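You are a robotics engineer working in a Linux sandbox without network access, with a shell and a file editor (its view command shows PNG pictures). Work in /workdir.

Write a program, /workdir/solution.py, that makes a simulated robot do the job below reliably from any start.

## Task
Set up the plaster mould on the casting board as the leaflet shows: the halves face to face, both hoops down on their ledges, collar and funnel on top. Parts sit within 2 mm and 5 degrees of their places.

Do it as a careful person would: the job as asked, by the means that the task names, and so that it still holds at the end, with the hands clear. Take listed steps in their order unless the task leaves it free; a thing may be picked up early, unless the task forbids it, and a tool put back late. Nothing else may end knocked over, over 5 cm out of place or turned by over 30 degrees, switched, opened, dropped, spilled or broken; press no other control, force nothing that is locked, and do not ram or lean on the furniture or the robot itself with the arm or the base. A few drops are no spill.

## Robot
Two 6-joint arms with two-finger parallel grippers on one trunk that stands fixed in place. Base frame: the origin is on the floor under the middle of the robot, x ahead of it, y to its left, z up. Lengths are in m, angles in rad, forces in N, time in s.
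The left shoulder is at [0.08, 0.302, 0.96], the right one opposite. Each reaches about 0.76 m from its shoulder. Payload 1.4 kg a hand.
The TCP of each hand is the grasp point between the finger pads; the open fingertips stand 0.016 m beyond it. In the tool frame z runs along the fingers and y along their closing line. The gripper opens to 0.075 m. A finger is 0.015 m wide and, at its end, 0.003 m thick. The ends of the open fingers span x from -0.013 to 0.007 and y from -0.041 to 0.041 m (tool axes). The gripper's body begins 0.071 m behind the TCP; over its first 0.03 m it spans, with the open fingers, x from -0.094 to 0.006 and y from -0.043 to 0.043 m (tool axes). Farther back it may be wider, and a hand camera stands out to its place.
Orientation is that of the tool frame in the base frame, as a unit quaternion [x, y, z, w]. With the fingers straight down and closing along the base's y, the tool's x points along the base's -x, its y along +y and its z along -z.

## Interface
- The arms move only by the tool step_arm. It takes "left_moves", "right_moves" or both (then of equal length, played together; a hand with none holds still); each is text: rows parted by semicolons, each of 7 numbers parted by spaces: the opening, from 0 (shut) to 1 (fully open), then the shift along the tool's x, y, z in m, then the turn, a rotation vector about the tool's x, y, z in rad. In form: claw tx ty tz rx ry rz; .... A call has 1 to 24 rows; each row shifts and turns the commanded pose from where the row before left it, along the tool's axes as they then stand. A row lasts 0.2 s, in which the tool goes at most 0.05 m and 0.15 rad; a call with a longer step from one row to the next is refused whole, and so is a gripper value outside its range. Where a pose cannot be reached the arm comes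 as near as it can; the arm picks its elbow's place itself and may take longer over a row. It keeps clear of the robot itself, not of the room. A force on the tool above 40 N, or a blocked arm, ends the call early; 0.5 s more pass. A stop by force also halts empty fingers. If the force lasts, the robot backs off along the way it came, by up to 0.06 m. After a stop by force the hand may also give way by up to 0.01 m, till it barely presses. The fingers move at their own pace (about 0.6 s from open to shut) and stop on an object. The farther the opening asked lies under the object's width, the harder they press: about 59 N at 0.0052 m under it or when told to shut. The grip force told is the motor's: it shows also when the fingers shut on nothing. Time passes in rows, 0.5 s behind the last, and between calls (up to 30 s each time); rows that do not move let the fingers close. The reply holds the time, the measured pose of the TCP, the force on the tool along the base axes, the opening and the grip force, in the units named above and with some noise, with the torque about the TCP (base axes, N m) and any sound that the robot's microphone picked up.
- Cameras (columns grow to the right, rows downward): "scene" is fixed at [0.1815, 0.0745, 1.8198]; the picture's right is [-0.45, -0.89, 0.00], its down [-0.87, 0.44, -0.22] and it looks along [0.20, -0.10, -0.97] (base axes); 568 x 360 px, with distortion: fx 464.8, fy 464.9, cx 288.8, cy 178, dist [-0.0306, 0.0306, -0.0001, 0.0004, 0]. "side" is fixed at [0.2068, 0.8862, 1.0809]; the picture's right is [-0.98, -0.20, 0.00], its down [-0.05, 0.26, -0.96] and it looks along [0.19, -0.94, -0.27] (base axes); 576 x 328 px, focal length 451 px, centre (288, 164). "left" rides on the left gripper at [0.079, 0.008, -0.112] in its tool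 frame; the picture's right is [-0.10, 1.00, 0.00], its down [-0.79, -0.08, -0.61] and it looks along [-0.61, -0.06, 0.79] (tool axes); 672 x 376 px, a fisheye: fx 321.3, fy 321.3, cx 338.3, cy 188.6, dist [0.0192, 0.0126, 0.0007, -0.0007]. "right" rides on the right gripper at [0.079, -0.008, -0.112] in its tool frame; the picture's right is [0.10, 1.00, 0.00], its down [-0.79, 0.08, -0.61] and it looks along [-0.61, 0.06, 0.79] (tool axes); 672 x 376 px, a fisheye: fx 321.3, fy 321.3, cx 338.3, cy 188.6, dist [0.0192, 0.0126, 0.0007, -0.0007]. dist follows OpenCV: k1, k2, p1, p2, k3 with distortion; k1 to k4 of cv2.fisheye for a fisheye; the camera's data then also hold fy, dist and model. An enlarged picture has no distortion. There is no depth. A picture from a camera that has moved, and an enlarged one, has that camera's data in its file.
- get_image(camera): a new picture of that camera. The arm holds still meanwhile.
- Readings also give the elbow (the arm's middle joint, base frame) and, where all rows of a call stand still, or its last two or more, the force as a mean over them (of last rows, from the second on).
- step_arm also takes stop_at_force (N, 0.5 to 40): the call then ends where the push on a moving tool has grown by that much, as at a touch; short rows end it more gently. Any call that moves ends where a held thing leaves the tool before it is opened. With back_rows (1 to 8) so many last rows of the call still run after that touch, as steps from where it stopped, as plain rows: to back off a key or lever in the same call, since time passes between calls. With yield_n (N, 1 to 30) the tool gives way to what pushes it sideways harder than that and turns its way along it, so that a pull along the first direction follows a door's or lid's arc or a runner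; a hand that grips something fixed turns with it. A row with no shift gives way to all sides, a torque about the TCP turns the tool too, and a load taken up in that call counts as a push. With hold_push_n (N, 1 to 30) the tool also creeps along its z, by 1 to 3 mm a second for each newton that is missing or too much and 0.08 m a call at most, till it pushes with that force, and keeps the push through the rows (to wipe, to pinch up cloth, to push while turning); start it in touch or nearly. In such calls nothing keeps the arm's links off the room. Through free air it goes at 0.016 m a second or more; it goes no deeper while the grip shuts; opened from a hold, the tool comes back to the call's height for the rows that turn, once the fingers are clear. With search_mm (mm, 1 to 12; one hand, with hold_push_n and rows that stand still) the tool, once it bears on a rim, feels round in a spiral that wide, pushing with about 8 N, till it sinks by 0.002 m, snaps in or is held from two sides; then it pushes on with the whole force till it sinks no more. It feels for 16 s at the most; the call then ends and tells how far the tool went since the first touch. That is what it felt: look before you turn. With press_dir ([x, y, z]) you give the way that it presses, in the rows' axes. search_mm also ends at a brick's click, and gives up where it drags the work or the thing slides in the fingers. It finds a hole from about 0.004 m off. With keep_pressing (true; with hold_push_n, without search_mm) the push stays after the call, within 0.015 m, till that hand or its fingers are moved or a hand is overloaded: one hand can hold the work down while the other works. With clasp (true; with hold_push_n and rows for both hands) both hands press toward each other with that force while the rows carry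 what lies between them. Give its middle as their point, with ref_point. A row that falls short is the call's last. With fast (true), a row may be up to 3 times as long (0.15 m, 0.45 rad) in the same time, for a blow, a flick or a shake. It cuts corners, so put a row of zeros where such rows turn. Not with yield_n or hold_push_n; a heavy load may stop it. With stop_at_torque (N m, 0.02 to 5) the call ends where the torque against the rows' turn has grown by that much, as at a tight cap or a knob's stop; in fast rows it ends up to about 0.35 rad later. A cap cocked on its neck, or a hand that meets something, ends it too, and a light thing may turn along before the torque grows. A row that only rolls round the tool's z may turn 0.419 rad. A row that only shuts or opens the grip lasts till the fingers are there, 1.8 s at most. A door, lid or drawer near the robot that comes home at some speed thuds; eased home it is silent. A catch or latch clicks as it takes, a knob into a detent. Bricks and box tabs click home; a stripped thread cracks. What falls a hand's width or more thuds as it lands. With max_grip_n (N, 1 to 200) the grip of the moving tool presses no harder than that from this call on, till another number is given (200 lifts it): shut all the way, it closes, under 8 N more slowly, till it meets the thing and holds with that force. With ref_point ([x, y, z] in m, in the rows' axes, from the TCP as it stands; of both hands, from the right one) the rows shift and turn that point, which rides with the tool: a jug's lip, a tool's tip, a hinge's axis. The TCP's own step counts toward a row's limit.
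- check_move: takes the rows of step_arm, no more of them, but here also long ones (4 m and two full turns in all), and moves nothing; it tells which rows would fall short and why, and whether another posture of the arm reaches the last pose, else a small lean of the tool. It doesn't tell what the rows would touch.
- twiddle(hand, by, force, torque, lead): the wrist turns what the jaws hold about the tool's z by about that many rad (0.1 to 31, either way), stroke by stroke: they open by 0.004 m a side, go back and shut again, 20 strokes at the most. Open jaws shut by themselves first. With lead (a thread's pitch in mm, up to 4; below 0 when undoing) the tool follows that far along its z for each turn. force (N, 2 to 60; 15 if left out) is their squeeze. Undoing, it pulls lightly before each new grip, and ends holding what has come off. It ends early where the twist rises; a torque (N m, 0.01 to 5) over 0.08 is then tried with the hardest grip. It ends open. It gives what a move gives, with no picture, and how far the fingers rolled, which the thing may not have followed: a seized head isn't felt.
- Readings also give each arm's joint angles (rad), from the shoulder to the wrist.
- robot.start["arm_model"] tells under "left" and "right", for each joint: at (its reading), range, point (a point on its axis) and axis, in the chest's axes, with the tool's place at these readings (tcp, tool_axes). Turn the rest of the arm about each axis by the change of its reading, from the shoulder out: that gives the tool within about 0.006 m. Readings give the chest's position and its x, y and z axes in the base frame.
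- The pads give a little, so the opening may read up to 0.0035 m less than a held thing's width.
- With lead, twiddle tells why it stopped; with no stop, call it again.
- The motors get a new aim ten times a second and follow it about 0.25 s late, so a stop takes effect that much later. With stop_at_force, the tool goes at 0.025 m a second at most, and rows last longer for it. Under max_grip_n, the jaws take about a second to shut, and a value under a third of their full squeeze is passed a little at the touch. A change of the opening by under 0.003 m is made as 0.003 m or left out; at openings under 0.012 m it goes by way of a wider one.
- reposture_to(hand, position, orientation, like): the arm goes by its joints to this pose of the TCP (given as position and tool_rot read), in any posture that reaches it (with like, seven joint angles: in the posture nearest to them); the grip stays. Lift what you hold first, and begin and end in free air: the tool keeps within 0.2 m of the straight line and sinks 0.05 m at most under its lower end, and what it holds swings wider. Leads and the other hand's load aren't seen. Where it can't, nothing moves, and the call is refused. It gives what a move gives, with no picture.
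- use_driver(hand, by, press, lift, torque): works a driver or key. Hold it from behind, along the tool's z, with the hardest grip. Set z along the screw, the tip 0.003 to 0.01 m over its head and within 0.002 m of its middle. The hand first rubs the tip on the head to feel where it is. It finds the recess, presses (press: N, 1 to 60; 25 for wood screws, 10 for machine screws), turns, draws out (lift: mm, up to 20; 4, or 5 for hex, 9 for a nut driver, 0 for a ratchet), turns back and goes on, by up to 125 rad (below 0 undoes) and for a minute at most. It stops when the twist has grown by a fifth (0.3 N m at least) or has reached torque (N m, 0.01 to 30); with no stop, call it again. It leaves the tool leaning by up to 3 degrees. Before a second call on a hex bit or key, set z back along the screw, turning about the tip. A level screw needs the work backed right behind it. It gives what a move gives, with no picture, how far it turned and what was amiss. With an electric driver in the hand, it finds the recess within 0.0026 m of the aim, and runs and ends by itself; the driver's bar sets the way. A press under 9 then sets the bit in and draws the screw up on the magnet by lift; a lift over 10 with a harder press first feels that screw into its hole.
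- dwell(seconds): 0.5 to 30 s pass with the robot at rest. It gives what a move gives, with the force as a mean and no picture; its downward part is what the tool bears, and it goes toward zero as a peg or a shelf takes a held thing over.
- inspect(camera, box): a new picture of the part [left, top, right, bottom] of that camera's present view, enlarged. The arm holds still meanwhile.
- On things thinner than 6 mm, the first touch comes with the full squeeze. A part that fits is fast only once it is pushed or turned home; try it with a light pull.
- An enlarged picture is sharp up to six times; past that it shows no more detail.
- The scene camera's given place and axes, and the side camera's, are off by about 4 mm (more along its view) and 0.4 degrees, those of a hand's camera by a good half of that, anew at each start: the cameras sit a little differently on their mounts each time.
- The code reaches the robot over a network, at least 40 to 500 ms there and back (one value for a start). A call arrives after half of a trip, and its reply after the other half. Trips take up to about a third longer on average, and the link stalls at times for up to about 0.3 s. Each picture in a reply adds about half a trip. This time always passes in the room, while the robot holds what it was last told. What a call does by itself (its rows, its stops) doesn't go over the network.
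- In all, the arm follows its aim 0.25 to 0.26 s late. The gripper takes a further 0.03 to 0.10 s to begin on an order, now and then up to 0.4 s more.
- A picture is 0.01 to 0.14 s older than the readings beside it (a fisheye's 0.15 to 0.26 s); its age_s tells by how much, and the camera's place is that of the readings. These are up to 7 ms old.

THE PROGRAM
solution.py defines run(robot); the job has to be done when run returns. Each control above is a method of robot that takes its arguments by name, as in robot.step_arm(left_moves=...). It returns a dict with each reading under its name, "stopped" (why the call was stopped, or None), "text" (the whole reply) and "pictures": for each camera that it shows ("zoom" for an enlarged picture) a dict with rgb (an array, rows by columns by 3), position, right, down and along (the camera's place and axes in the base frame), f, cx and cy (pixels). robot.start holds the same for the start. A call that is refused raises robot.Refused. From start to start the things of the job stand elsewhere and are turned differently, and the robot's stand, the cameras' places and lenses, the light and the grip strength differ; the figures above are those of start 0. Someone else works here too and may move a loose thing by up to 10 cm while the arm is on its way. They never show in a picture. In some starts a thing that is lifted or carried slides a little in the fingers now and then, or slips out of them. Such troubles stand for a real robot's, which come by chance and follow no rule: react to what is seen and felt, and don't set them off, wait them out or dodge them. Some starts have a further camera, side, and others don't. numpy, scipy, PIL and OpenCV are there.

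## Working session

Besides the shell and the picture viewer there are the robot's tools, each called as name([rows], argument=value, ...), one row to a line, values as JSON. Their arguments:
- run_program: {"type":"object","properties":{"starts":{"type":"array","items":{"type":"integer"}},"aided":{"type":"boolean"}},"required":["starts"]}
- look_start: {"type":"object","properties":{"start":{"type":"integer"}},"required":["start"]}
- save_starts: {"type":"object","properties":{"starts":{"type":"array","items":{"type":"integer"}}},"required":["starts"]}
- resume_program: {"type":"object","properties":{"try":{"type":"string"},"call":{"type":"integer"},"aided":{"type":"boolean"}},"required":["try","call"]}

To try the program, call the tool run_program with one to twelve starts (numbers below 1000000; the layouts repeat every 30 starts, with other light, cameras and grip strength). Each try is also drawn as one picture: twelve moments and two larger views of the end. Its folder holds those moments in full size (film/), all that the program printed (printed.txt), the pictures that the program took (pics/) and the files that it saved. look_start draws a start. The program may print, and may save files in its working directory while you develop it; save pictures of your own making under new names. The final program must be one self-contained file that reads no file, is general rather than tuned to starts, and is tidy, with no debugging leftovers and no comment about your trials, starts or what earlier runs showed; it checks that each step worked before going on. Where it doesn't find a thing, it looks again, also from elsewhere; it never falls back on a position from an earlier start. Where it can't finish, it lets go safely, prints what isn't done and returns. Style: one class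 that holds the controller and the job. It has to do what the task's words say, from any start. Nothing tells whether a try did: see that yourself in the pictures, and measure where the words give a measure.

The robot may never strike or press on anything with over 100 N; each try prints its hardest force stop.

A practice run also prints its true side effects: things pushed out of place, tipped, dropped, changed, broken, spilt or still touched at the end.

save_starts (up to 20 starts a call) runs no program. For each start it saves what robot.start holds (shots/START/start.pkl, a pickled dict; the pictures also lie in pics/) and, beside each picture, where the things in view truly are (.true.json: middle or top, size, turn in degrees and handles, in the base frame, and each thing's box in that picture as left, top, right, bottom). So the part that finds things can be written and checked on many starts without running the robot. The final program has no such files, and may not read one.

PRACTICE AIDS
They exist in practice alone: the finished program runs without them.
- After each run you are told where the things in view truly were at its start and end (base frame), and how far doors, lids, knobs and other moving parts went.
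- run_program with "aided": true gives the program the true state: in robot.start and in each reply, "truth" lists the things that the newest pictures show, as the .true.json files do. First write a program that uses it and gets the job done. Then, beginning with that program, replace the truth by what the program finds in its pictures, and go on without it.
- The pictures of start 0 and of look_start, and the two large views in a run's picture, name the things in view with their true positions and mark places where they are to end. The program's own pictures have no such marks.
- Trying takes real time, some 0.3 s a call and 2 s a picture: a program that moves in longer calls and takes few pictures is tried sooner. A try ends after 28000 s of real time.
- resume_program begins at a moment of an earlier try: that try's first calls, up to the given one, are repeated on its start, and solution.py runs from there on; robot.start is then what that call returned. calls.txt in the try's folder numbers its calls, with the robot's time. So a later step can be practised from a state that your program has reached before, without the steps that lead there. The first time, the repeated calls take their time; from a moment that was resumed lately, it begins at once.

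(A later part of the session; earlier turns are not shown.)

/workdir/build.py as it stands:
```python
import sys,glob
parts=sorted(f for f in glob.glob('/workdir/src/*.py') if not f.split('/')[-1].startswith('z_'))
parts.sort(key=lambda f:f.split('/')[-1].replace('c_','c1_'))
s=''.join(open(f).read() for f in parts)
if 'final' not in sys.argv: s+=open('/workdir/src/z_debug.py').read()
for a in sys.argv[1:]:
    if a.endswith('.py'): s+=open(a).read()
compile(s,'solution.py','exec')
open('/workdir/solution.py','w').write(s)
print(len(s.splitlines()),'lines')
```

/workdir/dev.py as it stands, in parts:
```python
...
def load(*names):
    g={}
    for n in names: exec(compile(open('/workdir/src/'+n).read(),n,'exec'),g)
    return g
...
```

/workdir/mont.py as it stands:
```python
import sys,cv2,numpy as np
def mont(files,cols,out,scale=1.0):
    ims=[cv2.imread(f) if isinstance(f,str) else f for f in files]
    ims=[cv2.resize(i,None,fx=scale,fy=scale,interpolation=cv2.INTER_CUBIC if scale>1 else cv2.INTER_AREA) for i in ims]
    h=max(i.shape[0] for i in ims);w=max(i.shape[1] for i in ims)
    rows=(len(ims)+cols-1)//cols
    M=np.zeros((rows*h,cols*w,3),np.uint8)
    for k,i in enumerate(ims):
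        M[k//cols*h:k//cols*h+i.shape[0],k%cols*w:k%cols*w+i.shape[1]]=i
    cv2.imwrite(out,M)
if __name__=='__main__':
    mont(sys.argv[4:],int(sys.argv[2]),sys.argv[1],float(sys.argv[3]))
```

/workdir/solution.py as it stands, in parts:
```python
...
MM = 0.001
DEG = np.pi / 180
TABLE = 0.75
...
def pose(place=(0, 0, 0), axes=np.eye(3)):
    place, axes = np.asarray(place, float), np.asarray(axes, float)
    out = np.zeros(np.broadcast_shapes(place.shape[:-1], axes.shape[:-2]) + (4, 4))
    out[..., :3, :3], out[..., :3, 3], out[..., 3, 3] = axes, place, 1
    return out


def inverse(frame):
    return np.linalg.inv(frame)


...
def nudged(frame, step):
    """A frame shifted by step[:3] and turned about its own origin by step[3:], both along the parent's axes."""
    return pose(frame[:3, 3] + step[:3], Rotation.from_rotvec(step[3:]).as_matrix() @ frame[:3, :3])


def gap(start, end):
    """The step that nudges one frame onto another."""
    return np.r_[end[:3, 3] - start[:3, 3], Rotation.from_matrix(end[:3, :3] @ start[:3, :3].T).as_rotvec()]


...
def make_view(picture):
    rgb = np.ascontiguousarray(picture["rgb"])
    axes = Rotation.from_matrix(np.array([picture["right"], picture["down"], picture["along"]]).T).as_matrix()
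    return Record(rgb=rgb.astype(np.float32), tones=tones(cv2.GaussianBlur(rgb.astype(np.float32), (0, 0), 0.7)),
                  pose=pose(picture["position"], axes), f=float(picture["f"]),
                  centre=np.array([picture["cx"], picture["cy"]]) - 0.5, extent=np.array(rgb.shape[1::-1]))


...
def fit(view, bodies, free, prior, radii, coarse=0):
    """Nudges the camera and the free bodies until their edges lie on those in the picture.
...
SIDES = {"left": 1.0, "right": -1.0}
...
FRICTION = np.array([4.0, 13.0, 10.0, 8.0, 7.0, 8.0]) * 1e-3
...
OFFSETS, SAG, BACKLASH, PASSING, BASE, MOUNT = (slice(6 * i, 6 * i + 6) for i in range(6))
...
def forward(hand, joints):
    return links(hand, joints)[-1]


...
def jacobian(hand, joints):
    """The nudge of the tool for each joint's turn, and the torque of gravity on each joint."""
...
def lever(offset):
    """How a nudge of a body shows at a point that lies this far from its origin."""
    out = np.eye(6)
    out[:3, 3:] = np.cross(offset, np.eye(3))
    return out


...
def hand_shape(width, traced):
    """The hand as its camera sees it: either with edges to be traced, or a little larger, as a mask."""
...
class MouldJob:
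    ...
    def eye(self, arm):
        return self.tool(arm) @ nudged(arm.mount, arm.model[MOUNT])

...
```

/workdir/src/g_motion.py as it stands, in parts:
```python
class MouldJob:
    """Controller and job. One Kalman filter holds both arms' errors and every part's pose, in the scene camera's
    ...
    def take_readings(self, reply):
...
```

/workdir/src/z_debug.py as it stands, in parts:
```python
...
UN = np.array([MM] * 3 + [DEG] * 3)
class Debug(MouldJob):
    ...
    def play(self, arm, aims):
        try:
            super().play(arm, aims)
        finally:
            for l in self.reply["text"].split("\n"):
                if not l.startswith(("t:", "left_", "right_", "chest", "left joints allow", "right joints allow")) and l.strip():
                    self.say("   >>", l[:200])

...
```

```bash
cd /workdir && cat > /tmp/j.py <<'E'
import pickle,numpy as np
np.set_printoptions(suppress=True,linewidth=220,formatter={'float':lambda x:f'{x:6.1f}'})
L=pickle.load(open('runs/012_start0/log.pkl','rb'))
h=np.array([-0.6, 0.9, 0.8, 1.1, 1.6, 0.1])
for tag,t,aim,read,raw in L:
    if tag in('j2','j3','j4') or tag.startswith('step') or tag=='dw': print(f'{tag:8s}',((aim-h)*1e3)[1:4],((read-h)*1e3)[1:4],((raw-h)*1e3)[1:4])
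    else: print(f'{tag:8s}',(aim-h)*1e3,(aim-read)*1e3,(aim-raw)*1e3)
E
python3 /tmp/j.py
```

```text
home     [   0.0    0.0    0.0    0.0    0.0    0.0] [  -5.3   17.0  -14.3   -1.7    9.9    6.8] [  -5.0   17.0  -13.0   -3.0   10.0    7.0]
dw       [   0.0    0.0    0.0] [ -15.8   11.3    3.5] [ -17.0   13.0    3.0]
dw       [   0.0    0.0    0.0] [ -17.1   13.8    1.2] [ -17.0   12.0    3.0]
j2       [   4.0    0.0    0.0] [ -16.9   13.3   -4.4] [ -17.0   13.0   -4.0]
j2       [   8.0    0.0    0.0] [  -8.6    9.9   -0.3] [ -10.0   13.0   -2.0]
j2       [  12.0    0.0    0.0] [  -8.9   12.8   -7.9] [ -10.0   15.0   -9.0]
j2       [  16.0    0.0    0.0] [   0.9    1.7    4.4] [  -3.0   12.0   -2.0]
j2       [  20.0    0.0    0.0] [  -0.4   15.5   -7.1] [   1.0   13.0   -6.0]
j2       [  24.0    0.0    0.0] [   0.6   17.4   -7.9] [   2.0   12.0   -4.0]
j2       [  28.0    0.0    0.0] [  12.4    6.1    2.5] [   9.0   12.0    0.0]
j2       [  32.0    0.0    0.0] [  11.6    7.7   -2.4] [   9.0   12.0   -4.0]
j2       [  36.0    0.0    0.0] [  13.0   11.6   -4.6] [  13.0   13.0   -6.0]
j2       [  40.0    0.0    0.0] [  14.0   13.9   -8.9] [  15.0   13.0   -9.0]
j2       [  36.0    0.0    0.0] [  17.5   13.0   -6.6] [  16.0   15.0   -7.0]
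j2       [  32.0    0.0    0.0] [  18.8   10.4   -5.2] [  20.0    6.0   -2.0]
j2       [  28.0    0.0    0.0] [  20.3   18.0  -12.3] [  20.0   20.0  -14.0]
j2       [  24.0    0.0    0.0] [  23.9    9.9   -1.8] [  20.0   19.0   -7.0]
j2       [  20.0    0.0    0.0] [  22.1    7.0    0.9] [  20.0   12.0   -2.0]
j2       [  16.0    0.0    0.0] [  21.3    7.8    0.9] [  20.0   12.0   -2.0]
j2       [  12.0    0.0    0.0] [  16.0   18.6  -12.5] [  16.0   17.0  -11.0]
j2       [   8.0    0.0    0.0] [  14.8   16.8   -6.6] [  16.0   13.0   -4.0]
j2       [   4.0    0.0    0.0] [  14.0   18.2   -7.2] [  16.0   13.0   -4.0]
j2       [   0.0    0.0    0.0] [  10.6   12.3   -5.9] [   9.0   15.0   -7.0]
j2       [  -4.0    0.0    0.0] [   6.0   21.9   -9.9] [   9.0   13.0   -4.0]
j2       [  -8.0    0.0    0.0] [   6.9   11.9   -3.8] [   6.0   15.0   -6.0]
j2       [ -12.0    0.0    0.0] [   6.0   13.2   -4.2] [   6.0   13.0   -4.0]
j2       [ -16.0    0.0    0.0] [ -13.1   24.7  -16.6] [ -13.0   26.0  -18.0]
j2       [ -20.0    0.0    0.0] [ -10.8   19.8  -12.0] [ -13.0   26.0  -16.0]
j2       [ -24.0    0.0    0.0] [ -13.5   15.7   -4.2] [ -13.0   17.0   -6.0]
j2       [ -28.0    0.0    0.0] [ -18.6   17.0   -7.3] [ -22.0   26.0  -13.0]
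j2       [ -32.0    0.0    0.0] [ -22.1   20.4   -7.4] [ -22.0   20.0   -7.0]
j2       [ -36.0    0.0    0.0] [ -25.9   18.9   -9.0] [ -26.0   17.0   -7.0]
j2       [ -40.0    0.0    0.0] [ -26.6   19.6   -8.0] [ -26.0   17.0   -6.0]
j2       [ -36.0    0.0    0.0] [ -26.1   18.4   -7.2] [ -26.0   17.0   -6.0]
j2       [ -32.0    0.0    0.0] [ -27.1   22.9  -12.8] [ -26.0   20.0  -11.0]
j2       [ -28.0    0.0    0.0] [ -34.8   45.1  -27.4] [ -33.0   41.0  -25.0]
j2       [ -24.0    0.0    0.0] [ -32.0   29.4  -10.4] [ -31.0   29.0  -11.0]
j2       [ -20.0    0.0    0.0] [ -36.4   39.9  -23.4] [ -33.0   31.0  -18.0]
j2       [ -16.0    0.0    0.0] [ -30.5   29.3  -12.8] [ -31.0   31.0  -14.0]
j2       [ -12.0    0.0    0.0] [ -30.1   32.3  -19.2] [ -31.0   34.0  -20.0]
j2       [  -8.0    0.0    0.0] [ -28.6   24.5   -6.9] [ -29.0   27.0   -9.0]
j2       [  -4.0    0.0    0.0] [ -24.1   18.2   -6.1] [ -29.0   31.0  -14.0]
j2       [   0.0    0.0    0.0] [ -28.5   41.3  -19.8] [ -29.0   43.0  -21.0]
dw       [   0.0    0.0    0.0] [ -31.7   47.0  -24.2] [ -29.0   41.0  -21.0]
j3       [   0.0    4.0    0.0] [ -29.7   46.8  -25.1] [ -29.0   46.0  -25.0]
j3       [   0.0    8.0    0.0] [ -22.9   35.2   -9.3] [ -24.0   38.0  -11.0]
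j3       [   0.0   12.0    0.0] [ -25.4   43.6  -17.2] [ -24.0   41.0  -16.0]
j3       [   0.0   16.0    0.0] [ -23.3   50.4  -20.1] [ -24.0   52.0  -21.0]
j3       [   0.0   20.0    0.0] [ -22.0   54.4  -19.4] [ -24.0   57.0  -20.0]
j3       [   0.0   24.0    0.0] [ -25.1   60.5  -20.4] [ -24.0   57.0  -18.0]
j3       [   0.0   28.0    0.0] [ -24.8   59.9  -20.1] [ -24.0   57.0  -18.0]
j3       [   0.0   32.0    0.0] [ -21.7   58.8  -11.1] [ -22.0   59.0  -11.0]
j3       [   0.0   36.0    0.0] [ -23.6   62.7  -14.1] [ -22.0   60.0  -13.0]
j3       [   0.0   40.0    0.0] [ -19.6   65.1   -5.5] [ -20.0   67.0   -7.0]
j3       [   0.0   36.0    0.0] [ -18.8   55.6   -5.8] [ -19.0   57.0   -7.0]
j3       [   0.0   32.0    0.0] [ -16.7   52.6   -4.9] [ -19.0   57.0   -7.0]
j3       [   0.0   28.0    0.0] [ -16.7   52.6   -4.9] [ -19.0   57.0   -7.0]
j3       [   0.0   24.0    0.0] [ -19.7   57.1  -17.4] [ -19.0   55.0  -16.0]
j3       [   0.0   20.0    0.0] [ -20.5   56.6  -16.1] [ -19.0   52.0  -13.0]
j3       [   0.0   16.0    0.0] [ -20.9   56.7  -16.8] [ -19.0   52.0  -14.0]
j3       [   0.0   12.0    0.0] [ -16.0   43.9  -11.9] [ -17.0   46.0  -13.0]
j3       [   0.0    8.0    0.0] [ -22.0   48.6  -20.6] [ -19.0   41.0  -16.0]
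j3       [   0.0    4.0    0.0] [ -17.1   38.1  -12.0] [ -17.0   40.0  -14.0]
j3       [   0.0    0.0    0.0] [ -19.3   41.8  -17.5] [ -19.0   40.0  -16.0]
j3       [   0.0   -4.0    0.0] [ -18.6   34.2  -15.6] [ -19.0   33.0  -14.0]
j3       [   0.0   -8.0    0.0] [ -14.0   21.7   -6.7] [ -17.0   29.0  -11.0]
j3       [   0.0  -12.0    0.0] [ -18.9   20.3  -12.3] [ -17.0   17.0  -11.0]
j3       [   0.0  -16.0    0.0] [ -18.3   15.4  -17.1] [ -19.0   15.0  -16.0]
j3       [   0.0  -20.0    0.0] [ -15.4    8.6  -11.2] [ -17.0   13.0  -14.0]
j3       [   0.0  -24.0    0.0] [ -14.9    0.8  -13.9] [ -17.0    5.0  -16.0]
j3       [   0.0  -28.0    0.0] [ -19.5    9.8  -20.3] [ -17.0    3.0  -16.0]
j3       [   0.0  -32.0    0.0] [ -16.0    3.7  -20.7] [ -17.0    5.0  -21.0]
j3       [   0.0  -36.0    0.0] [ -16.9    4.9  -21.0] [ -17.0    5.0  -21.0]
j3       [   0.0  -40.0    0.0] [ -19.1    5.6  -20.5] [ -17.0    1.0  -18.0]
j3       [   0.0  -36.0    0.0] [ -16.1    0.9  -14.8] [ -15.0    1.0  -16.0]
j3       [   0.0  -32.0    0.0] [ -17.0    1.7  -16.7] [ -17.0    3.0  -18.0]
j3       [   0.0  -28.0    0.0] [ -15.8   10.0  -13.2] [ -17.0   12.0  -14.0]
j3       [   0.0  -24.0    0.0] [ -19.1   16.2  -22.1] [ -17.0   12.0  -20.0]
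j3       [   0.0  -20.0    0.0] [ -19.0   17.9  -24.0] [ -17.0   13.0  -21.0]
j3       [   0.0  -16.0    0.0] [ -18.4   15.7  -13.3] [ -17.0   12.0  -11.0]
j3       [   0.0  -12.0    0.0] [ -15.1    9.7  -12.6] [ -17.0   13.0  -14.0]
j3       [   0.0   -8.0    0.0] [ -17.3   15.4  -14.0] [ -17.0   15.0  -14.0]
j3       [   0.0   -4.0    0.0] [ -18.3   36.4  -22.0] [ -17.0   33.0  -20.0]
j3       [   0.0    0.0    0.0] [ -14.8   39.7  -19.9] [ -17.0   43.0  -21.0]
dw       [   0.0    0.0    0.0] [ -14.1   37.2  -18.1] [ -17.0   43.0  -21.0]
j4       [   0.0    0.0    3.0] [ -17.7   38.1  -14.3] [ -17.0   36.0  -13.0]
j4       [   0.0    0.0    6.0] [ -15.6   29.1   -8.6] [ -17.0   33.0  -11.0]
j4       [   0.0    0.0    9.0] [ -16.3   35.2  -10.9] [ -17.0   38.0  -13.0]
j4       [   0.0    0.0   12.0] [ -19.0   46.3  -12.3] [ -17.0   41.0   -9.0]
j4       [   0.0    0.0   15.0] [ -18.6   43.3   -7.7] [ -17.0   40.0   -6.0]
j4       [   0.0    0.0   18.0] [ -14.5   28.3    3.3] [ -17.0   34.0    0.0]
j4       [   0.0    0.0   21.0] [ -15.4   30.0    2.5] [ -17.0   34.0    0.0]
j4       [   0.0    0.0   24.0] [ -18.7   31.0   11.7] [ -17.0   27.0   14.0]
j4       [   0.0    0.0   27.0] [ -18.2   30.5   11.8] [ -17.0   27.0   14.0]
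j4       [   0.0    0.0   30.0] [ -17.8   34.1    7.7] [ -17.0   33.0    8.0]
j4       [   0.0    0.0   27.0] [ -17.8   34.1    7.7] [ -17.0   33.0    8.0]
j4       [   0.0    0.0   24.0] [ -16.4   31.3   11.1] [ -17.0   33.0   10.0]
j4       [   0.0    0.0   21.0] [ -14.2   16.9   18.4] [ -17.0   24.0   14.0]
j4       [   0.0    0.0   18.0] [ -17.8   24.9   12.0] [ -17.0   22.0   14.0]
j4       [   0.0    0.0   15.0] [ -20.9   39.9   -8.0] [ -19.0   34.0   -4.0]
j4       [   0.0    0.0   12.0] [ -14.6   29.2    0.5] [ -17.0   34.0   -2.0]
j4       [   0.0    0.0    9.0] [ -16.3   32.3   -2.0] [ -17.0   33.0   -2.0]
j4       [   0.0    0.0    6.0] [ -16.0   30.0   -4.0] [ -17.0   33.0   -6.0]
j4       [   0.0    0.0    3.0] [ -19.2   34.8   -9.6] [ -17.0   29.0   -6.0]
j4       [   0.0    0.0    0.0] [ -18.5   33.1  -15.5] [ -17.0   29.0  -13.0]
j4       [   0.0    0.0   -3.0] [ -18.6   32.3  -14.8] [ -17.0   29.0  -13.0]
j4       [   0.0    0.0   -6.0] [ -18.1   32.8  -23.7] [ -17.0   29.0  -21.0]
j4       [   0.0    0.0   -9.0] [ -18.1   32.8  -23.7] [ -17.0   29.0  -21.0]
j4       [   0.0    0.0  -12.0] [ -15.9   18.8  -15.8] [ -17.0   22.0  -18.0]
j4       [   0.0    0.0  -15.0] [ -16.3   20.7  -17.3] [ -17.0   22.0  -18.0]
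j4       [   0.0    0.0  -18.0] [ -19.9   34.9  -39.1] [ -17.0   27.0  -34.0]
j4       [   0.0    0.0  -21.0] [ -17.0   29.8  -34.8] [ -17.0   29.0  -34.0]
j4       [   0.0    0.0  -24.0] [ -17.1   30.3  -35.3] [ -17.0   29.0  -34.0]
j4       [   0.0    0.0  -27.0] [ -20.2   42.4  -51.2] [ -17.0   34.0  -46.0]
j4       [   0.0    0.0  -30.0] [ -19.9   41.1  -50.2] [ -17.0   34.0  -46.0]
j4       [   0.0    0.0  -27.0] [ -19.9   40.6  -49.8] [ -17.0   34.0  -46.0]
j4       [   0.0    0.0  -24.0] [ -17.0   35.0  -45.1] [ -17.0   36.0  -46.0]
j4       [   0.0    0.0  -21.0] [ -17.2   35.4  -45.2] [ -17.0   36.0  -46.0]
j4       [   0.0    0.0  -18.0] [ -17.9   37.8  -36.9] [ -17.0   34.0  -34.0]
j4       [   0.0    0.0  -15.0] [ -18.4   37.8  -36.4] [ -17.0   34.0  -34.0]
j4       [   0.0    0.0  -12.0] [ -18.4   37.8  -36.4] [ -17.0   34.0  -34.0]
j4       [   0.0    0.0   -9.0] [ -19.1   34.5  -24.5] [ -17.0   29.0  -21.0]
j4       [   0.0    0.0   -6.0] [ -15.8   28.2  -19.4] [ -15.0   29.0  -21.0]
j4       [   0.0    0.0   -3.0] [ -17.8   32.6  -21.9] [ -17.0   31.0  -21.0]
j4       [   0.0    0.0    0.0] [ -15.5   30.4  -12.0] [ -15.0   31.0  -13.0]
dw       [   0.0    0.0    0.0] [ -14.8   28.5  -10.7] [ -15.0   31.0  -13.0]
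step2/1  [ -40.0    0.0    0.0] [ -35.6   38.5  -20.8] [ -34.0   34.0  -18.0]
dw       [ -40.0    0.0    0.0] [ -36.1   39.0  -20.8] [ -34.0   34.0  -18.0]
step2/1  [   0.0    0.0    0.0] [ -37.3   46.2  -30.9] [ -33.0   34.0  -23.0]
dw       [   0.0    0.0    0.0] [ -37.4   46.7  -31.3] [ -33.0   34.0  -23.0]
step2/1  [ -40.0    0.0    0.0] [ -36.2   38.2  -20.0] [ -38.0   41.0  -21.0]
dw       [ -40.0    0.0    0.0] [ -36.5   38.4  -19.9] [ -38.0   41.0  -21.0]
step2/1  [   0.0    0.0    0.0] [ -33.6   39.1  -18.5] [ -33.0   36.0  -16.0]
dw       [   0.0    0.0    0.0] [ -31.2   35.2  -15.0] [ -31.0   36.0  -16.0]
step2/5  [ -40.0    0.0    0.0] [ -37.5   33.7  -18.2] [ -38.0   34.0  -18.0]
dw       [ -40.0    0.0    0.0] [ -37.3   32.6  -17.3] [ -38.0   34.0  -18.0]
step2/5  [   0.0    0.0    0.0] [ -27.5   25.3  -10.8] [ -29.0   29.0  -13.0]
dw       [   0.0    0.0    0.0] [ -27.5   25.3  -10.8] [ -29.0   29.0  -13.0]
step2/5  [ -40.0    0.0    0.0] [ -36.8   31.4  -16.6] [ -33.0   22.0  -11.0]
dw       [ -40.0    0.0    0.0] [ -36.8   30.8  -16.1] [ -33.0   22.0  -11.0]
step2/5  [   0.0    0.0    0.0] [ -25.3   28.3  -13.9] [ -26.0   29.0  -14.0]
dw       [   0.0    0.0    0.0] [ -28.6   35.3  -19.7] [ -26.0   27.0  -14.0]
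step3/1  [   0.0  -30.0    0.0] [ -20.1   -7.1   -8.8] [ -19.0   -8.0   -9.0]
dw       [   0.0  -30.0    0.0] [ -20.7   -4.5  -12.9] [ -19.0   -8.0  -11.0]
step3/1  [   0.0    0.0    0.0] [ -19.1   21.5  -14.4] [ -19.0   20.0  -13.0]
dw       [   0.0    0.0    0.0] [ -19.5   22.2  -14.7] [ -19.0   20.0  -13.0]
step3/1  [   0.0  -30.0    0.0] [ -21.8    4.8  -15.0] [ -19.0   -4.0   -9.0]
dw       [   0.0  -30.0    0.0] [ -17.9   -3.1   -9.1] [ -19.0   -2.0   -9.0]
step3/1  [   0.0    0.0    0.0] [ -19.9   35.8  -22.8] [ -19.0   33.0  -21.0]
dw       [   0.0    0.0    0.0] [ -20.0   36.3  -23.3] [ -19.0   33.0  -21.0]
step3/5  [   0.0  -30.0    0.0] [ -19.4    4.9  -15.5] [ -17.0   -2.0  -11.0]
dw       [   0.0  -30.0    0.0] [ -18.4    3.2  -14.7] [ -17.0   -2.0  -11.0]
step3/5  [   0.0    0.0    0.0] [ -15.8   24.3  -10.5] [ -15.0   24.0  -11.0]
dw       [   0.0    0.0    0.0] [ -14.8   22.0   -9.2] [ -15.0   24.0  -11.0]
step3/5  [   0.0  -30.0    0.0] [ -14.8    2.9  -11.1] [ -15.0    3.0  -11.0]
dw       [   0.0  -30.0    0.0] [ -14.7    2.4  -10.6] [ -15.0    3.0  -11.0]
step3/5  [   0.0    0.0    0.0] [ -15.9   25.2  -20.3] [ -15.0   22.0  -18.0]
dw       [   0.0    0.0    0.0] [ -16.5   26.2  -20.7] [ -15.0   22.0  -18.0]
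step4/1  [   0.0    0.0  -20.0] [ -14.2   21.7  -21.5] [ -15.0   22.0  -21.0]
dw       [   0.0    0.0  -20.0] [ -14.2   21.7  -21.5] [ -15.0   22.0  -21.0]
step4/1  [   0.0    0.0    0.0] [ -15.1   31.4  -23.3] [ -15.0   31.0  -23.0]
dw       [   0.0    0.0    0.0] [ -15.3   31.4  -23.1] [ -15.0   31.0  -23.0]
step4/1  [   0.0    0.0  -20.0] [ -13.0    8.5  -19.5] [ -15.0   12.0  -21.0]
dw       [   0.0    0.0  -20.0] [ -10.2    4.8  -16.6] [ -13.0   12.0  -21.0]
step4/1  [   0.0    0.0    0.0] [ -11.6   27.2  -11.7] [ -13.0   31.0  -14.0]
dw       [   0.0    0.0    0.0] [ -11.9   26.6  -10.7] [ -13.0   31.0  -14.0]
step4/5  [   0.0    0.0  -20.0] [ -11.0   15.0  -28.0] [ -13.0   19.0  -30.0]
dw       [   0.0    0.0  -20.0] [ -10.2   12.3  -26.1] [ -13.0   19.0  -30.0]
step4/5  [   0.0    0.0    0.0] [ -12.5   26.7  -18.1] [ -13.0   29.0  -20.0]
dw       [   0.0    0.0    0.0] [ -13.2   28.2  -19.0] [ -13.0   29.0  -20.0]
step4/5  [   0.0    0.0  -20.0] [ -10.5   17.5  -28.0] [ -13.0   24.0  -32.0]
dw       [   0.0    0.0  -20.0] [ -11.3   19.6  -29.4] [ -13.0   24.0  -32.0]
step4/5  [   0.0    0.0    0.0] [ -12.7   25.8  -15.1] [ -13.0   27.0  -16.0]
dw       [   0.0    0.0    0.0] [ -14.1   28.6  -17.5] [ -13.0   26.0  -16.0]
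dither   [   0.6   -0.7    3.2    0.5   -2.7    1.8] [  -3.1   13.2  -34.2   18.1   -2.9   -1.9] [  -2.4   11.3  -30.8   16.5   -2.7   -1.2]
dither   [   6.5    4.7   -3.5   -6.3   -3.1    0.2] [   0.1    9.3  -27.7   15.3    0.1   -0.2] [  -0.5   10.7  -32.5   18.7   -0.1   -0.8]
dither   [ -11.6   -1.1   -6.2   -3.7   -2.7   -1.6] [  -4.3   10.8  -33.6   17.8    2.4    0.7] [  -4.6    8.9  -30.2   16.3    2.3    0.4]
dither   [   2.1    5.2   -0.6    6.8   -3.3    1.8] [   2.5   16.0  -43.9   24.3    1.8    1.1] [   2.1   15.2  -41.6   22.8    1.7    0.8]
dither   [   4.5    0.5   -3.7   -4.6   -2.3    1.1] [  -0.9   10.9  -21.0    6.2    0.6   -2.3] [  -0.5   12.5  -22.7    6.4    0.7   -1.9]
dither   [  -5.0   -1.0   -0.8    2.7    1.1    1.8] [  -2.9   10.0  -33.1   20.0    4.1   -1.1] [  -3.0   12.0  -38.8   23.7    4.1   -1.2]
dither   [  -3.3   -0.6    3.9    7.5   -6.3    7.6] [  -1.7   10.8  -20.0   14.0    1.2    4.1] [  -3.3   11.4  -20.1   13.5    0.7    2.6]
dither   [   6.7    3.9    1.3   -1.6    7.3    9.8] [   0.6    6.0  -17.5    6.2    3.6    0.7] [  -0.3    4.9  -15.7    5.4    3.3   -0.2]
dither   [   9.0    6.6    1.8   -6.0   -0.0    3.3] [  -2.5    9.1  -26.4   14.6    0.2   -2.2] [  -3.0   11.6  -31.2   17.0   -0.0   -2.7]
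dither   [  -6.4    2.0    2.1    3.5   -5.9   -3.3] [  -3.7    8.4  -33.2   22.3   -3.3   -0.5] [  -2.4    7.0  -30.9   21.5   -2.9    0.7]
dither   [  -2.2   -5.8    8.7   -2.5    1.6   -1.3] [  -0.2   14.3  -29.5   20.6    4.6    0.7] [  -0.2   13.2  -25.3   17.5    4.6    0.7]
dither   [   7.9    6.6    3.2  -11.0    0.3    3.4] [  -0.1    7.5  -27.1   15.3    1.2   -2.6] [  -0.1    7.6  -27.8   16.0    1.3   -2.6]
dither   [   5.0   -3.1    9.1   -6.6   -3.3    4.7] [  -4.5    2.6  -17.5   10.3   -2.1   -0.8] [  -5.0    4.9  -23.9   14.4   -2.3   -1.3]
dither   [   0.2   10.0    0.9   -3.2   -1.9   -5.5] [  -3.4    7.4  -28.6   19.0    0.9   -4.0] [  -2.8    6.0  -25.1   16.8    1.1   -3.5]
```

```bash
cd /workdir && python3 build.py && cat > /tmp/fitlag.py <<'E'
import sys,pickle
sys.path.insert(0,'/workdir')
from solution import *
np.set_printoptions(suppress=True,linewidth=220,formatter={'float':lambda x:f'{x:6.1f}'})
L=pickle.load(open('runs/011_start14/lags.pkl','rb'))
for hand in SIDES:
    A,b,W,tag=[],[],[],[]
    for l in L:
        if l['hand']!=hand or not l['free'] or 93<l['t']<96: continue
        p=np.r_[[l['start']],l['path']]
        way=np.zeros(6);g=p[0].copy()
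        for q in p[1:]:
            m=np.abs(q-g)>.7e-3;way=np.where(m,np.sign(q-g),way);g=np.where(m,q,g)
        J,tau=jacobian(hand,l['read']);Ji=inverse(J);T=forward(hand,l['read'])
        B=Ji@lever(T[:3,3]-[.3,.3*SIDES[hand],1.0])
        rows=np.c_[B,np.diag(way),np.diag(way*np.abs(tau))[:,1:4],np.diag(tau)[:,1:4],(np.diag(J[2])*l['held'])[:,1:4]]
        C=Ji[:,:3]@Ji[:,:3].T*(0.5e-3)**2+np.diag((np.array([1,2.5,2.5,2,2,2])*1e-3)**2+np.where(way==0,FRICTION,0)**2)
        Wh=np.linalg.cholesky(inverse(C)).T
        A.append(rows);b.append(l['aim']-l['read']);W.append(Wh);tag.append((l,way,J,tau))
    M=np.concatenate([w@a for w,a in zip(W,A)]);y=np.concatenate([w@v for w,v in zip(W,b)])
    pr=np.diag(1/np.r_[[5e-3]*3,[1e-2]*3,[1e-2]*6,[3e-3]*3,[2e-3]*3,[5e-2]*3])
    x=np.linalg.lstsq(np.r_[M,pr],np.r_[y,np.zeros(len(pr))],rcond=None)[0]
    print(hand,'g',x[:6]*1e3,'F',x[6:12]*1e3,'F1',x[12:15]*1e3,'sag',x[15:18]*1e3,'load',x[18:]*1e3,'chi',np.sqrt(np.mean((M@x-y)**2)))
    R=np.array([(v-a@x)*np.where(t[1]==0,np.nan,1) for a,v,t in zip(A,b,tag)])
    print('res',np.sqrt(np.nanmean(R**2,0))*1e3,'old',np.sqrt(np.nanmean(np.array([(t[0]['aim']-t[0]['read']-t[0]['bias']-t[0]['friction']*t[1])*np.where(t[1]==0,np.nan,1) for t in tag])**2,0))*1e3)
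    C=np.array([t[2]@np.nan_to_num(r) for r,t in zip(R,tag)]);print('cart',C.std(0)*1e3)
    C=np.array([t[2]@((t[0]['aim']-t[0]['read']-t[0]['bias']-t[0]['friction']*t[1])*np.abs(t[1])) for t in tag]);print('cart old',C.std(0)*1e3)
    print('tau',np.array([t[3] for t in tag]).min(0),np.array([t[3] for t in tag]).max(0))
E
python3 /tmp/fitlag.py
```

```text
1509 lines
left g [  -0.4   -0.0    0.6   -1.8   -5.6   -1.3] F [   2.2    3.0    1.2    7.4    4.3    4.6] F1 [   1.2    1.8   -0.0] sag [   0.4   -0.5    0.7] load [  17.6   12.3   -3.5] chi 1.0413288498983393
res [   1.3    4.4    6.8    5.4    3.6    2.2] old [   1.0    7.0    8.3    6.3    8.0    2.4]
cart [   0.7    0.6    0.9    3.1    3.3    1.5]
cart old [   1.3    0.9    1.9    7.0    5.4    2.4]
tau [   0.0    4.6    3.8    0.1   -0.0   -0.0] [   0.0   11.7    5.0    0.3    0.0    0.0]
right g [  -0.3    0.1    0.2    1.5   -4.4   -1.0] F [   3.8    4.9    0.2    6.4    5.4    6.1] F1 [   1.0    1.7   -0.9] sag [  -0.2   -0.2   -1.7] load [  13.5   21.6  113.7] chi 1.4017835958729747
res [   1.2    5.5    9.1    6.1    3.2    2.5] old [   1.3    6.1   10.1    9.2    3.9    2.4]
cart [   1.5    1.0    3.3    5.7    7.6    2.3]
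cart old [   1.7    1.3    3.1    6.1    8.3    2.2]
tau [   0.0    4.7    4.4    0.3   -0.1   -0.0] [   0.0   12.5    5.5    0.6    0.0    0.0]
```

```bash
cd /workdir && cat > exp/joints2.py <<'E'


import pickle
def run(robot):
    job = MouldJob(robot); arm = job.arms[1]; log = []
    def note(tag):
        log.append((tag, job.reply['t'], arm.aim.copy(), np.array(job.reply['right_position']), np.delete(job.reply['right_joint angles'], 2)))
    home = np.array([-0.6, 0.9, 0.8, 1.1, 1.6, 0.1])
    job.play(arm, list(np.linspace(arm.aim, home, 20)[1:])); note('home')
    def raw(tag, text, **k):
        job.take_readings(robot.step_arm(right_moves=text, **k)); note(tag)
    for i in range(14): raw('zero1', '1 0 0 0 0 0 0')
    for i in range(14): raw('zero6', ';'.join(['1 0 0 0 0 0 0'] * 6))
    for i in range(14): raw('tiny', f'1 0 {(-1)**i*1e-5} 0 0 0 0')
    for i in range(14): raw('y2', f'1 0 {(-1)**i*2e-3} 0 0 0 0')
    for i in range(14): raw('y2+z', f'1 0 {(-1)**i*2e-3} 0 0 0 0' + ';1 0 0 0 0 0 0' * 3)
    for i in range(14): raw('y2saf', f'1 0 {(-1)**i*2e-3} 0 0 0 0', stop_at_force=30)
    for i in range(14): raw('y2fast', f'1 0 {(-1)**i*2e-3} 0 0 0 0', fast=True)
    for i in range(14): raw('y10', f'1 0 {(-1)**i*1e-2} 0 0 0 0')
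    pickle.dump(log, open('log.pkl', 'wb'))
E
python3 build.py final exp/joints2.py
```

```text
1433 lines
```

run_program(starts=[0])

```text
start 0: the program ran to its end; ended at 135 s after 113 calls; force stops 0; side effects: none; picture: runs/013_start0/film.png
truly, at the start (base frame, m): casting board middle [0.44, 0.13, 0.763], turned -90.0 degrees; plaster mould foot middle [0.302, 0.095, 0.763], turned -19.0 degrees; plaster mould half middle [0.555, 0.213, 0.793], turned 57.0 degrees; plaster mould half middle [0.556, -0.019, 0.793], turned -53.0 degrees; blue mould hoop middle [0.308, 0.292, 0.757], turned -67.0 degrees; red mould hoop middle [0.565, 0.352, 0.757], turned -82.0 degrees; plaster mould collar middle [0.427, -0.03, 0.76], turned 154.0 degrees; yellow funnel middle [0.299, -0.016, 0.781], turned -105.0 degrees; funnel holder middle [0.299, -0.016, 0.76], turned -105.0 degrees
truly, at the end (base frame, m): casting board middle [0.44, 0.13, 0.763], turned -90.0 degrees; plaster mould foot middle [0.302, 0.095, 0.763], turned -19.0 degrees; plaster mould half middle [0.555, 0.213, 0.793], turned 57.0 degrees; plaster mould half middle [0.556, -0.019, 0.793], turned -53.0 degrees; blue mould hoop middle [0.308, 0.292, 0.757], turned -67.0 degrees; red mould hoop middle [0.565, 0.352, 0.757], turned -82.0 degrees; plaster mould collar middle [0.427, -0.03, 0.76], turned 154.0 degrees; yellow funnel middle [0.299, -0.016, 0.781], turned -105.0 degrees; funnel holder middle [0.299, -0.016, 0.76], turned -105.0 degrees
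```

```bash
cd /workdir && cat > /tmp/j.py <<'E'
import pickle,numpy as np
np.set_printoptions(suppress=True,linewidth=220,formatter={'float':lambda x:f'{x:5.1f}'})
L=pickle.load(open('runs/013_start0/log.pkl','rb'))
h=np.array([-0.6, 0.9, 0.8, 1.1, 1.6, 0.1])
import itertools
for tag,g in itertools.groupby(L,lambda l:l[0]):
    g=list(g);print(tag,round((g[-1][1]-g[0][1])/max(1,len(g)-1),2))
    for j in (1,2,3): print('  j',j+1,np.array([(l[4]-h)[j]*1e3 for l in g]))
    print('  z  ',np.array([(l[3]-L[0][3])[2]*1e3 for l in g]))
E
python3 /tmp/j.py
```

```text
home 0.0
  j 2 [-10.0]
  j 3 [  1.0]
  j 4 [  1.0]
  z   [  0.0]
zero1 0.96
  j 2 [-10.0 -10.0 -10.0 -10.0 -10.0 -10.0 -10.0 -10.0 -10.0 -10.0 -10.0 -10.0 -10.0 -10.0]
  j 3 [  3.0   3.0   3.0   3.0   3.0   3.0   3.0   3.0   3.0   5.0   5.0   5.0   5.0   5.0]
  j 4 [ -2.0  -2.0  -2.0  -2.0  -2.0  -2.0  -2.0  -2.0  -2.0  -2.0  -2.0  -2.0  -2.0  -2.0]
  z   [ -0.3  -0.3  -0.4  -0.5  -0.5  -0.6  -0.6  -0.7  -0.7  -0.8  -1.2  -1.2  -1.3  -1.3]
zero6 1.96
  j 2 [-10.0 -10.0  -8.0  -8.0  -8.0  -8.0  -8.0  -8.0  -8.0  -8.0  -8.0  -8.0  -8.0  -8.0]
  j 3 [  5.0   5.0   5.0   5.0   6.0   6.0   6.0   6.0   6.0   6.0   6.0   6.0   6.0   6.0]
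  j 4 [ -4.0  -4.0  -4.0  -4.0  -4.0  -4.0  -4.0  -4.0  -4.0  -4.0  -4.0  -4.0  -4.0  -4.0]
  z   [ -1.4  -1.5  -1.6  -1.7  -1.6  -1.7  -1.7  -1.8  -1.9  -2.0  -2.0  -2.1  -2.1  -2.1]
tiny 0.96
  j 2 [ -8.0  -8.0  -8.0  -8.0  -8.0  -8.0  -8.0  -8.0  -8.0  -8.0  -8.0  -8.0  -8.0  -8.0]
  j 3 [  8.0   8.0   8.0   8.0   8.0   8.0   8.0   8.0   8.0   8.0   8.0   8.0   8.0   8.0]
  j 4 [ -4.0  -4.0  -4.0  -4.0  -4.0  -4.0  -4.0  -4.0  -4.0  -4.0  -4.0  -4.0  -4.0  -4.0]
  z   [ -2.1  -2.2  -2.2  -2.2  -2.3  -2.3  -2.3  -2.3  -2.4  -2.4  -2.4  -2.4  -2.5  -2.5]
y2 0.96
  j 2 [ -8.0  -8.0  -8.0  -8.0  -8.0  -8.0  -8.0  -8.0  -8.0  -8.0  -8.0  -8.0  -8.0  -8.0]
  j 3 [  8.0   8.0   8.0   8.0   8.0  10.0  10.0  10.0  10.0  10.0  10.0  13.0  13.0  13.0]
  j 4 [ -4.0  -6.0  -6.0  -6.0  -6.0  -6.0  -6.0  -6.0  -6.0  -6.0  -6.0  -7.0  -7.0  -7.0]
  z   [ -2.7  -2.4  -2.6  -2.4  -2.6  -2.7  -3.0  -2.9  -2.9  -2.9  -3.1  -3.3  -3.9  -3.7]
y2+z 1.56
  j 2 [ -8.0  -8.0  -8.0  -8.0  -8.0  -8.0  -8.0  -8.0  -8.0  -8.0  -8.0  -8.0  -8.0  -8.0]
  j 3 [ 13.0  13.0  13.0  13.0  13.0  13.0  13.0  13.0  13.0  13.0  13.0  13.0  13.0  13.0]
  j 4 [ -7.0  -7.0  -7.0  -7.0  -7.0  -7.0  -7.0  -7.0  -7.0  -7.0  -7.0  -7.0  -7.0  -7.0]
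  z   [ -3.7  -3.7  -4.0  -3.6  -3.9  -3.9  -3.9  -3.7  -3.9  -3.8  -4.0  -4.0  -4.0  -3.8]
y2saf 0.97
  j 2 [ -8.0 -10.0  -8.0  -8.0  -8.0 -10.0  -8.0 -10.0  -8.0  -8.0  -8.0  -8.0  -8.0  -8.0]
  j 3 [ 15.0  15.0  15.0  15.0  13.0  15.0  15.0  15.0  15.0  15.0  15.0  15.0  15.0  15.0]
  j 4 [ -7.0  -7.0  -7.0  -7.0  -7.0  -9.0  -9.0  -9.0  -9.0  -9.0  -9.0  -9.0  -9.0  -9.0]
  z   [ -3.8  -4.1  -4.1  -4.0  -4.0  -3.9  -4.2  -3.8  -4.0  -4.1  -4.0  -4.3  -4.0  -4.2]
y2fast 0.96
  j 2 [ -8.0  -8.0  -8.0 -10.0  -8.0 -10.0 -10.0 -10.0 -10.0  -8.0 -10.0  -8.0 -10.0 -10.0]
  j 3 [ 15.0  15.0  15.0  15.0  15.0  15.0  15.0  15.0  15.0  15.0  15.0  15.0  15.0  15.0]
  j 4 [ -9.0  -9.0  -9.0  -9.0  -9.0  -9.0  -9.0  -9.0  -9.0  -9.0  -9.0  -9.0  -9.0  -9.0]
  z   [ -4.1  -4.2  -3.9  -3.9  -4.3  -3.7  -4.1  -3.9  -4.1  -4.0  -4.1  -4.1  -4.0  -4.0]
y10 0.98
  j 2 [ -8.0  -8.0  -6.0  -8.0  -8.0  -8.0  -6.0  -8.0  -6.0 -10.0  -8.0 -10.0  -8.0  -8.0]
  j 3 [ -2.0   3.0   5.0   5.0   5.0  12.0  10.0  12.0  10.0  17.0  17.0  19.0  17.0  19.0]
  j 4 [ -2.0  -6.0  -6.0  -6.0  -6.0  -7.0  -7.0  -7.0  -7.0 -11.0  -9.0 -11.0  -9.0 -11.0]
  z   [ -0.1  -0.8  -1.9  -1.8  -2.0  -2.8  -3.6  -3.0  -3.7  -4.6  -5.4  -4.8  -5.4  -5.0]
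```

```bash
cd /workdir && python3 build.py && cat > /tmp/rel.py <<'E'
import sys,pickle
sys.path.insert(0,'/workdir')
from solution import *
d='runs/011_start14/'
def load(i):
    s=pickle.load(open(d+f's{i:03d}.pkl','rb'));v=s['view'];A=v.pose[:3,:3]
    view=make_view(dict(rgb=v.rgb,right=A[:,0],down=A[:,1],along=A[:,2],position=v.pose[:3,3],f=v.f,cx=v.centre[0]+.5,cy=v.centre[1]+.5))
    return s,view
for i in (18,19,30,35,36,41,45,46,51,53,55,56):
    s,view=load(i);arm=[a for a in s['arms'] if a.hand==s['arm']][0]
    T=view.pose@inverse(nudged(arm.mount,arm.model[MOUNT]))
    th=[t for t in s['things'] if t.pose is not None]
    bodies=[Record(shape=t.shape,pose=t.pose) for t in th]+[Record(shape=hand_shape(arm.width,False),pose=T),s['table']]
    n=len(th)
    pr=np.diag(np.r_[np.zeros(6),np.tile([3*MM]*3+[1.5*DEG]*3,n)]**2)
    r=fit(view,bodies,list(range(n)),pr,(6,4,3))
    print(i)
    for k,t in enumerate(th):
        if r.counts[k]>50: print('   ',t.kind,r.counts[k],round(r.supports[k],2),'prior z',round((t.pose[2,3]-TABLE)/MM,1),'step',gap(t.pose,r.poses[k])/UN,'sd',np.sqrt(r.covariance.diagonal()[6+6*k:12+6*k])/UN,'rel',gap(np.eye(4),inverse(r.poses[0])@r.poses[k])[:5]/UN[:5])
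E
python3 /tmp/rel.py; python3 mont.py /tmp/a.png 2 0.9 runs/011_start14/o055.jpg runs/011_start14/o056.jpg
```

```text
1509 lines
18
    board 279 0.97 prior z 0.0 step [ 0.   -0.01 -0.09 -0.07  0.04 -0.  ] sd [0.09 0.05 0.12 0.18 0.15 0.08] rel [-0. -0.  0. -0. -0.]
    foot 148 0.98 prior z 21.5 step [-0.    0.01 -0.03 -0.01 -0.03 -0.01] sd [0.16 0.11 0.17 0.35 0.23 0.11] rel [ 0.26 -0.13 21.52  0.17 -0.1 ]
    red 72 0.93 prior z 0.0 step [ 0.34  0.34 -0.16  0.05 -0.14 -0.09] sd [1.31 2.11 1.29 0.71 1.11 0.34] rel [139.79 121.55   0.17  -0.04  -0.21]
19
    board 392 0.96 prior z 0.0 step [ 0.17  0.09  0.07 -0.14  0.08 -0.01] sd [0.13 0.08 0.14 0.19 0.14 0.07] rel [ 0.  0.  0. -0.  0.]
    foot 202 0.99 prior z 20.8 step [0.02 0.02 0.02 0.06 0.   0.01] sd [0.19 0.13 0.22 0.45 0.33 0.11] rel [-0.57  0.36 20.77 -0.06  0.  ]
    red 61 0.95 prior z 0.0 step [-0.03 -0.17 -0.41 -0.27  0.09 -0.06] sd [1.34 2.17 1.61 0.83 1.28 0.34] rel [139.04 121.14   0.05  -0.09   0.09]
30
    board 193 0.97 prior z 0.0 step [ 0.02 -0.03 -0.21 -0.12 -0.05 -0.04] sd [0.3  0.22 0.44 0.45 0.37 0.18] rel [ 0.  0.  0. -0.  0.]
    foot 76 0.96 prior z 20.0 step [-0.9  -0.48  0.21  0.14 -0.23 -0.02] sd [0.84 0.59 0.63 1.4  1.23 0.29] rel [-0.89  0.19 20.42  0.45  0.22]
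    half 130 0.8 prior z 77.0 step [-0.   -0.02  0.01 -0.    0.01 -0.07] sd [0.26 0.26 0.29 0.35 0.39 0.42] rel [21.66  0.54 77.21  0.3   0.51]
    red 172 0.95 prior z 0.0 step [-0.14 -0.25  0.39  0.09  0.12  0.07] sd [0.67 1.04 1.02 0.46 0.65 0.3 ] rel [139.17 121.21   0.92   0.27  -0.03]
35
    board 245 0.98 prior z 0.0 step [ 0.05  0.02 -0.04  0.1  -0.05 -0.  ] sd [0.2  0.15 0.25 0.25 0.2  0.11] rel [-0. -0. -0.  0.  0.]
    foot 62 0.95 prior z 20.0 step [-0.96 -0.53  0.37  0.18 -0.17  0.02] sd [0.56 0.47 0.63 1.28 1.17 0.31] rel [-0.95  0.27 20.41  0.22  0.03]
    half 122 0.78 prior z 42.8 step [ 0.01 -0.02  0.01  0.   -0.02 -0.04] sd [0.35 0.3  0.28 0.35 0.44 0.48] rel [24.56  0.73 42.82 -0.01 -0.04]
    red 149 0.87 prior z 0.0 step [-0.06 -0.16  0.47  0.1  -0.04 -0.02] sd [0.67 1.09 0.9  0.41 0.61 0.31] rel [139.31 121.35   0.16   0.01   0.  ]
36
    board 182 0.96 prior z 0.0 step [ 0.07  0.03  0.02 -0.06  0.15  0.01] sd [0.39 0.27 0.53 0.48 0.66 0.23] rel [ 0.  0.  0. -0.  0.]
    half 166 0.98 prior z 41.0 step [ 0.02  0.01 -0.08 -0.03  0.03  0.  ] sd [0.38 0.27 0.29 0.25 0.35 0.32] rel [23.97 -0.11 40.93  0.13 -0.5 ]
    red 161 0.96 prior z 0.0 step [-0.29 -0.33  0.45  0.02  0.11  0.02] sd [0.66 1.07 1.08 0.46 0.65 0.32] rel [139.02 121.21   0.77   0.02  -0.08]
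41
    board 121 0.96 prior z 0.0 step [ 0.29  0.15 -0.09  0.    0.15 -0.08] sd [0.41 0.3  0.43 0.64 0.32 0.18] rel [0. 0. 0. 0. 0.]
    half 125 0.94 prior z 78.3 step [-0.12 -0.19 -0.55 -0.09 -0.02 -0.1 ] sd [0.18 0.17 0.25 0.2  0.21 0.31] rel [-42.2    0.6   77.72   0.58   0.44]
    red 55 0.91 prior z 0.0 step [-0.04  0.06 -0.67 -0.05  0.49 -0.09] sd [1.36 1.9  1.48 0.63 0.86 0.63] rel [138.94 121.5   -0.43   0.2    0.29]
45
    board 308 0.97 prior z 0.0 step [-0.01 -0.01 -0.02  0.06  0.06 -0.01] sd [0.2  0.14 0.18 0.28 0.16 0.08] rel [ 0. -0.  0.  0.  0.]
    half 108 0.97 prior z 42.1 step [ 0.02 -0.03 -0.   -0.02 -0.02 -0.03] sd [0.21 0.2  0.27 0.23 0.26 0.37] rel [-24.1    0.27  42.06   0.22  -0.27]
    half 71 0.45 prior z 40.0 step [-0.29 -0.25  0.66  0.17  0.04 -0.15] sd [1.82 1.75 0.79 0.84 1.21 0.83] rel [23.87  0.25 40.68  0.08 -0.08]
    red 87 0.97 prior z 0.0 step [ 0.18  0.29 -0.47 -0.18  0.2   0.07] sd [1.26 2.06 1.39 0.55 0.76 0.37] rel [139.63 121.62  -0.56  -0.08   0.27]
46
    board 100 0.96 prior z 0.0 step [-0.22 -0.08  0.02 -0.15  0.01 -0.  ] sd [0.57 0.37 0.56 0.59 0.56 0.25] rel [ 0.  0. -0.  0.  0.]
    half 128 0.98 prior z 41.1 step [-0.    0.02 -0.04  0.    0.   -0.  ] sd [0.24 0.22 0.28 0.19 0.22 0.26] rel [-23.77   0.18  41.     0.6    0.29]
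    half 89 0.65 prior z 40.0 step [-0.54 -0.34  0.8   0.23 -0.12 -0.19] sd [1.41 1.27 0.57 0.92 1.19 0.55] rel [23.95  0.02 40.81  0.26 -0.3 ]
    red 134 0.98 prior z 0.0 step [-0.19 -0.38 -0.41 -0.57  0.33 -0.11] sd [0.88 1.2  1.05 0.5  0.74 0.33] rel [139.16 121.21   0.04  -0.08   0.53]
51
    board 72 0.96 prior z 0.0 step [ 0.06  0.21 -0.49 -0.01  0.04  0.  ] sd [0.53 0.33 0.61 0.66 0.6  0.26] rel [ 0.  0.  0. -0.  0.]
    half 86 0.96 prior z 40.0 step [ 0.04  0.01  0.53  0.16 -0.11 -0.01] sd [0.24 0.26 0.38 0.22 0.23 0.28] rel [-23.48   0.22  41.     0.33   0.12]
    half 100 0.97 prior z 40.0 step [-0.24 -0.29  0.33 -0.1   0.   -0.06] sd [1.15 0.73 0.47 0.65 1.06 0.41] rel [24.09 -0.2  40.84 -0.09  0.01]
    blue 325 0.95 prior z 140.0 step [ 0.12  0.09  0.59  0.09 -0.06 -0.  ] sd [0.14 0.1  0.15 0.21 0.14 0.1 ] rel [  2.98   2.8  141.09   0.4   -0.78]
    red 55 0.95 prior z 0.0 step [-0.05 -0.13 -0.82 -0.59  0.36 -0.04] sd [1.11 1.93 1.76 0.8  1.11 0.45] rel [139.05 121.15  -0.25  -0.2    0.64]
53
    board 177 0.98 prior z 0.0 step [ 0.28  0.16 -0.47  0.11 -0.04 -0.05] sd [0.28 0.2  0.28 0.46 0.25 0.13] rel [-0.  0.  0. -0. -0.]
    half 119 0.95 prior z 40.0 step [ 0.05 -0.02  0.45  0.29 -0.32 -0.11] sd [0.15 0.15 0.25 0.16 0.16 0.28] rel [-23.74   0.31  40.95   0.53   0.04]
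    half 89 0.53 prior z 40.0 step [-0.7  -0.43  0.54  0.16 -0.13 -0.11] sd [1.3  1.08 0.44 0.74 1.08 0.64] rel [23.49  0.04 40.97  0.01 -0.1 ]
    blue 179 0.94 prior z 96.8 step [ 0.01 -0.05  0.05 -0.08 -0.06 -0.04] sd [0.15 0.12 0.2  0.29 0.26 0.13] rel [-0.74  0.26 97.31 -0.2   0.24]
    red 58 0.95 prior z 0.0 step [ 0.05  0.07 -0.5  -0.29  0.33 -0.07] sd [1.17 2.06 1.59 0.64 1.09 0.42] rel [139.09 121.35  -0.4   -0.03   0.55]
55
    board 235 0.96 prior z 0.0 step [ 0.18  0.08 -0.23  0.06  0.12 -0.08] sd [0.19 0.15 0.22 0.29 0.27 0.11] rel [0. 0. 0. 0. 0.]
    half 72 0.92 prior z 40.0 step [-0.05 -0.05  0.62  0.35 -0.3   0.05] sd [0.19 0.21 0.23 0.23 0.23 0.41] rel [-23.96   0.32  40.82   0.8    0.09]
    blue 100 0.97 prior z 60.7 step [-0.01 -0.09  0.26 -0.03 -0.23 -0.05] sd [0.29 0.43 0.57 0.77 0.59 0.56] rel [-0.47  0.   61.16 -0.23 -0.45]
    red 64 0.96 prior z 0.0 step [-0.09  0.23 -0.18  0.5   0.76  0.05] sd [1.21 2.18 1.54 0.83 1.09 0.44] rel [139.11 121.87  -0.     0.77   0.16]
56
    board 221 0.98 prior z 0.0 step [ 0.19  0.19 -0.42 -0.08  0.05 -0.03] sd [0.34 0.25 0.37 0.39 0.35 0.13] rel [ 0.  0.  0. -0.  0.]
    half 110 0.95 prior z 40.0 step [ 0.1   0.01  0.51  0.11 -0.19  0.02] sd [0.26 0.35 0.42 0.39 0.26 0.26] rel [-23.83   0.05  40.89   0.49   0.07]
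    half 111 0.96 prior z 40.0 step [-0.46 -0.28  0.44  0.05 -0.08  0.05] sd [1.17 0.66 0.49 0.63 1.01 0.4 ] rel [23.62 -0.16 40.9   0.06 -0.18]
    blue 142 0.98 prior z 60.4 step [ 0.69  0.15 -2.1  -0.05  0.28  0.01] sd [0.35 0.2  1.05 0.74 0.55 0.21] rel [-0.44 -0.07 58.69  0.32 -0.11]
    red 125 0.97 prior z 0.0 step [-0.17 -0.11  0.06  0.07  0.31  0.1 ] sd [0.8  1.27 1.21 0.49 0.79 0.38] rel [138.94 121.18   0.78   0.29   0.08]
```

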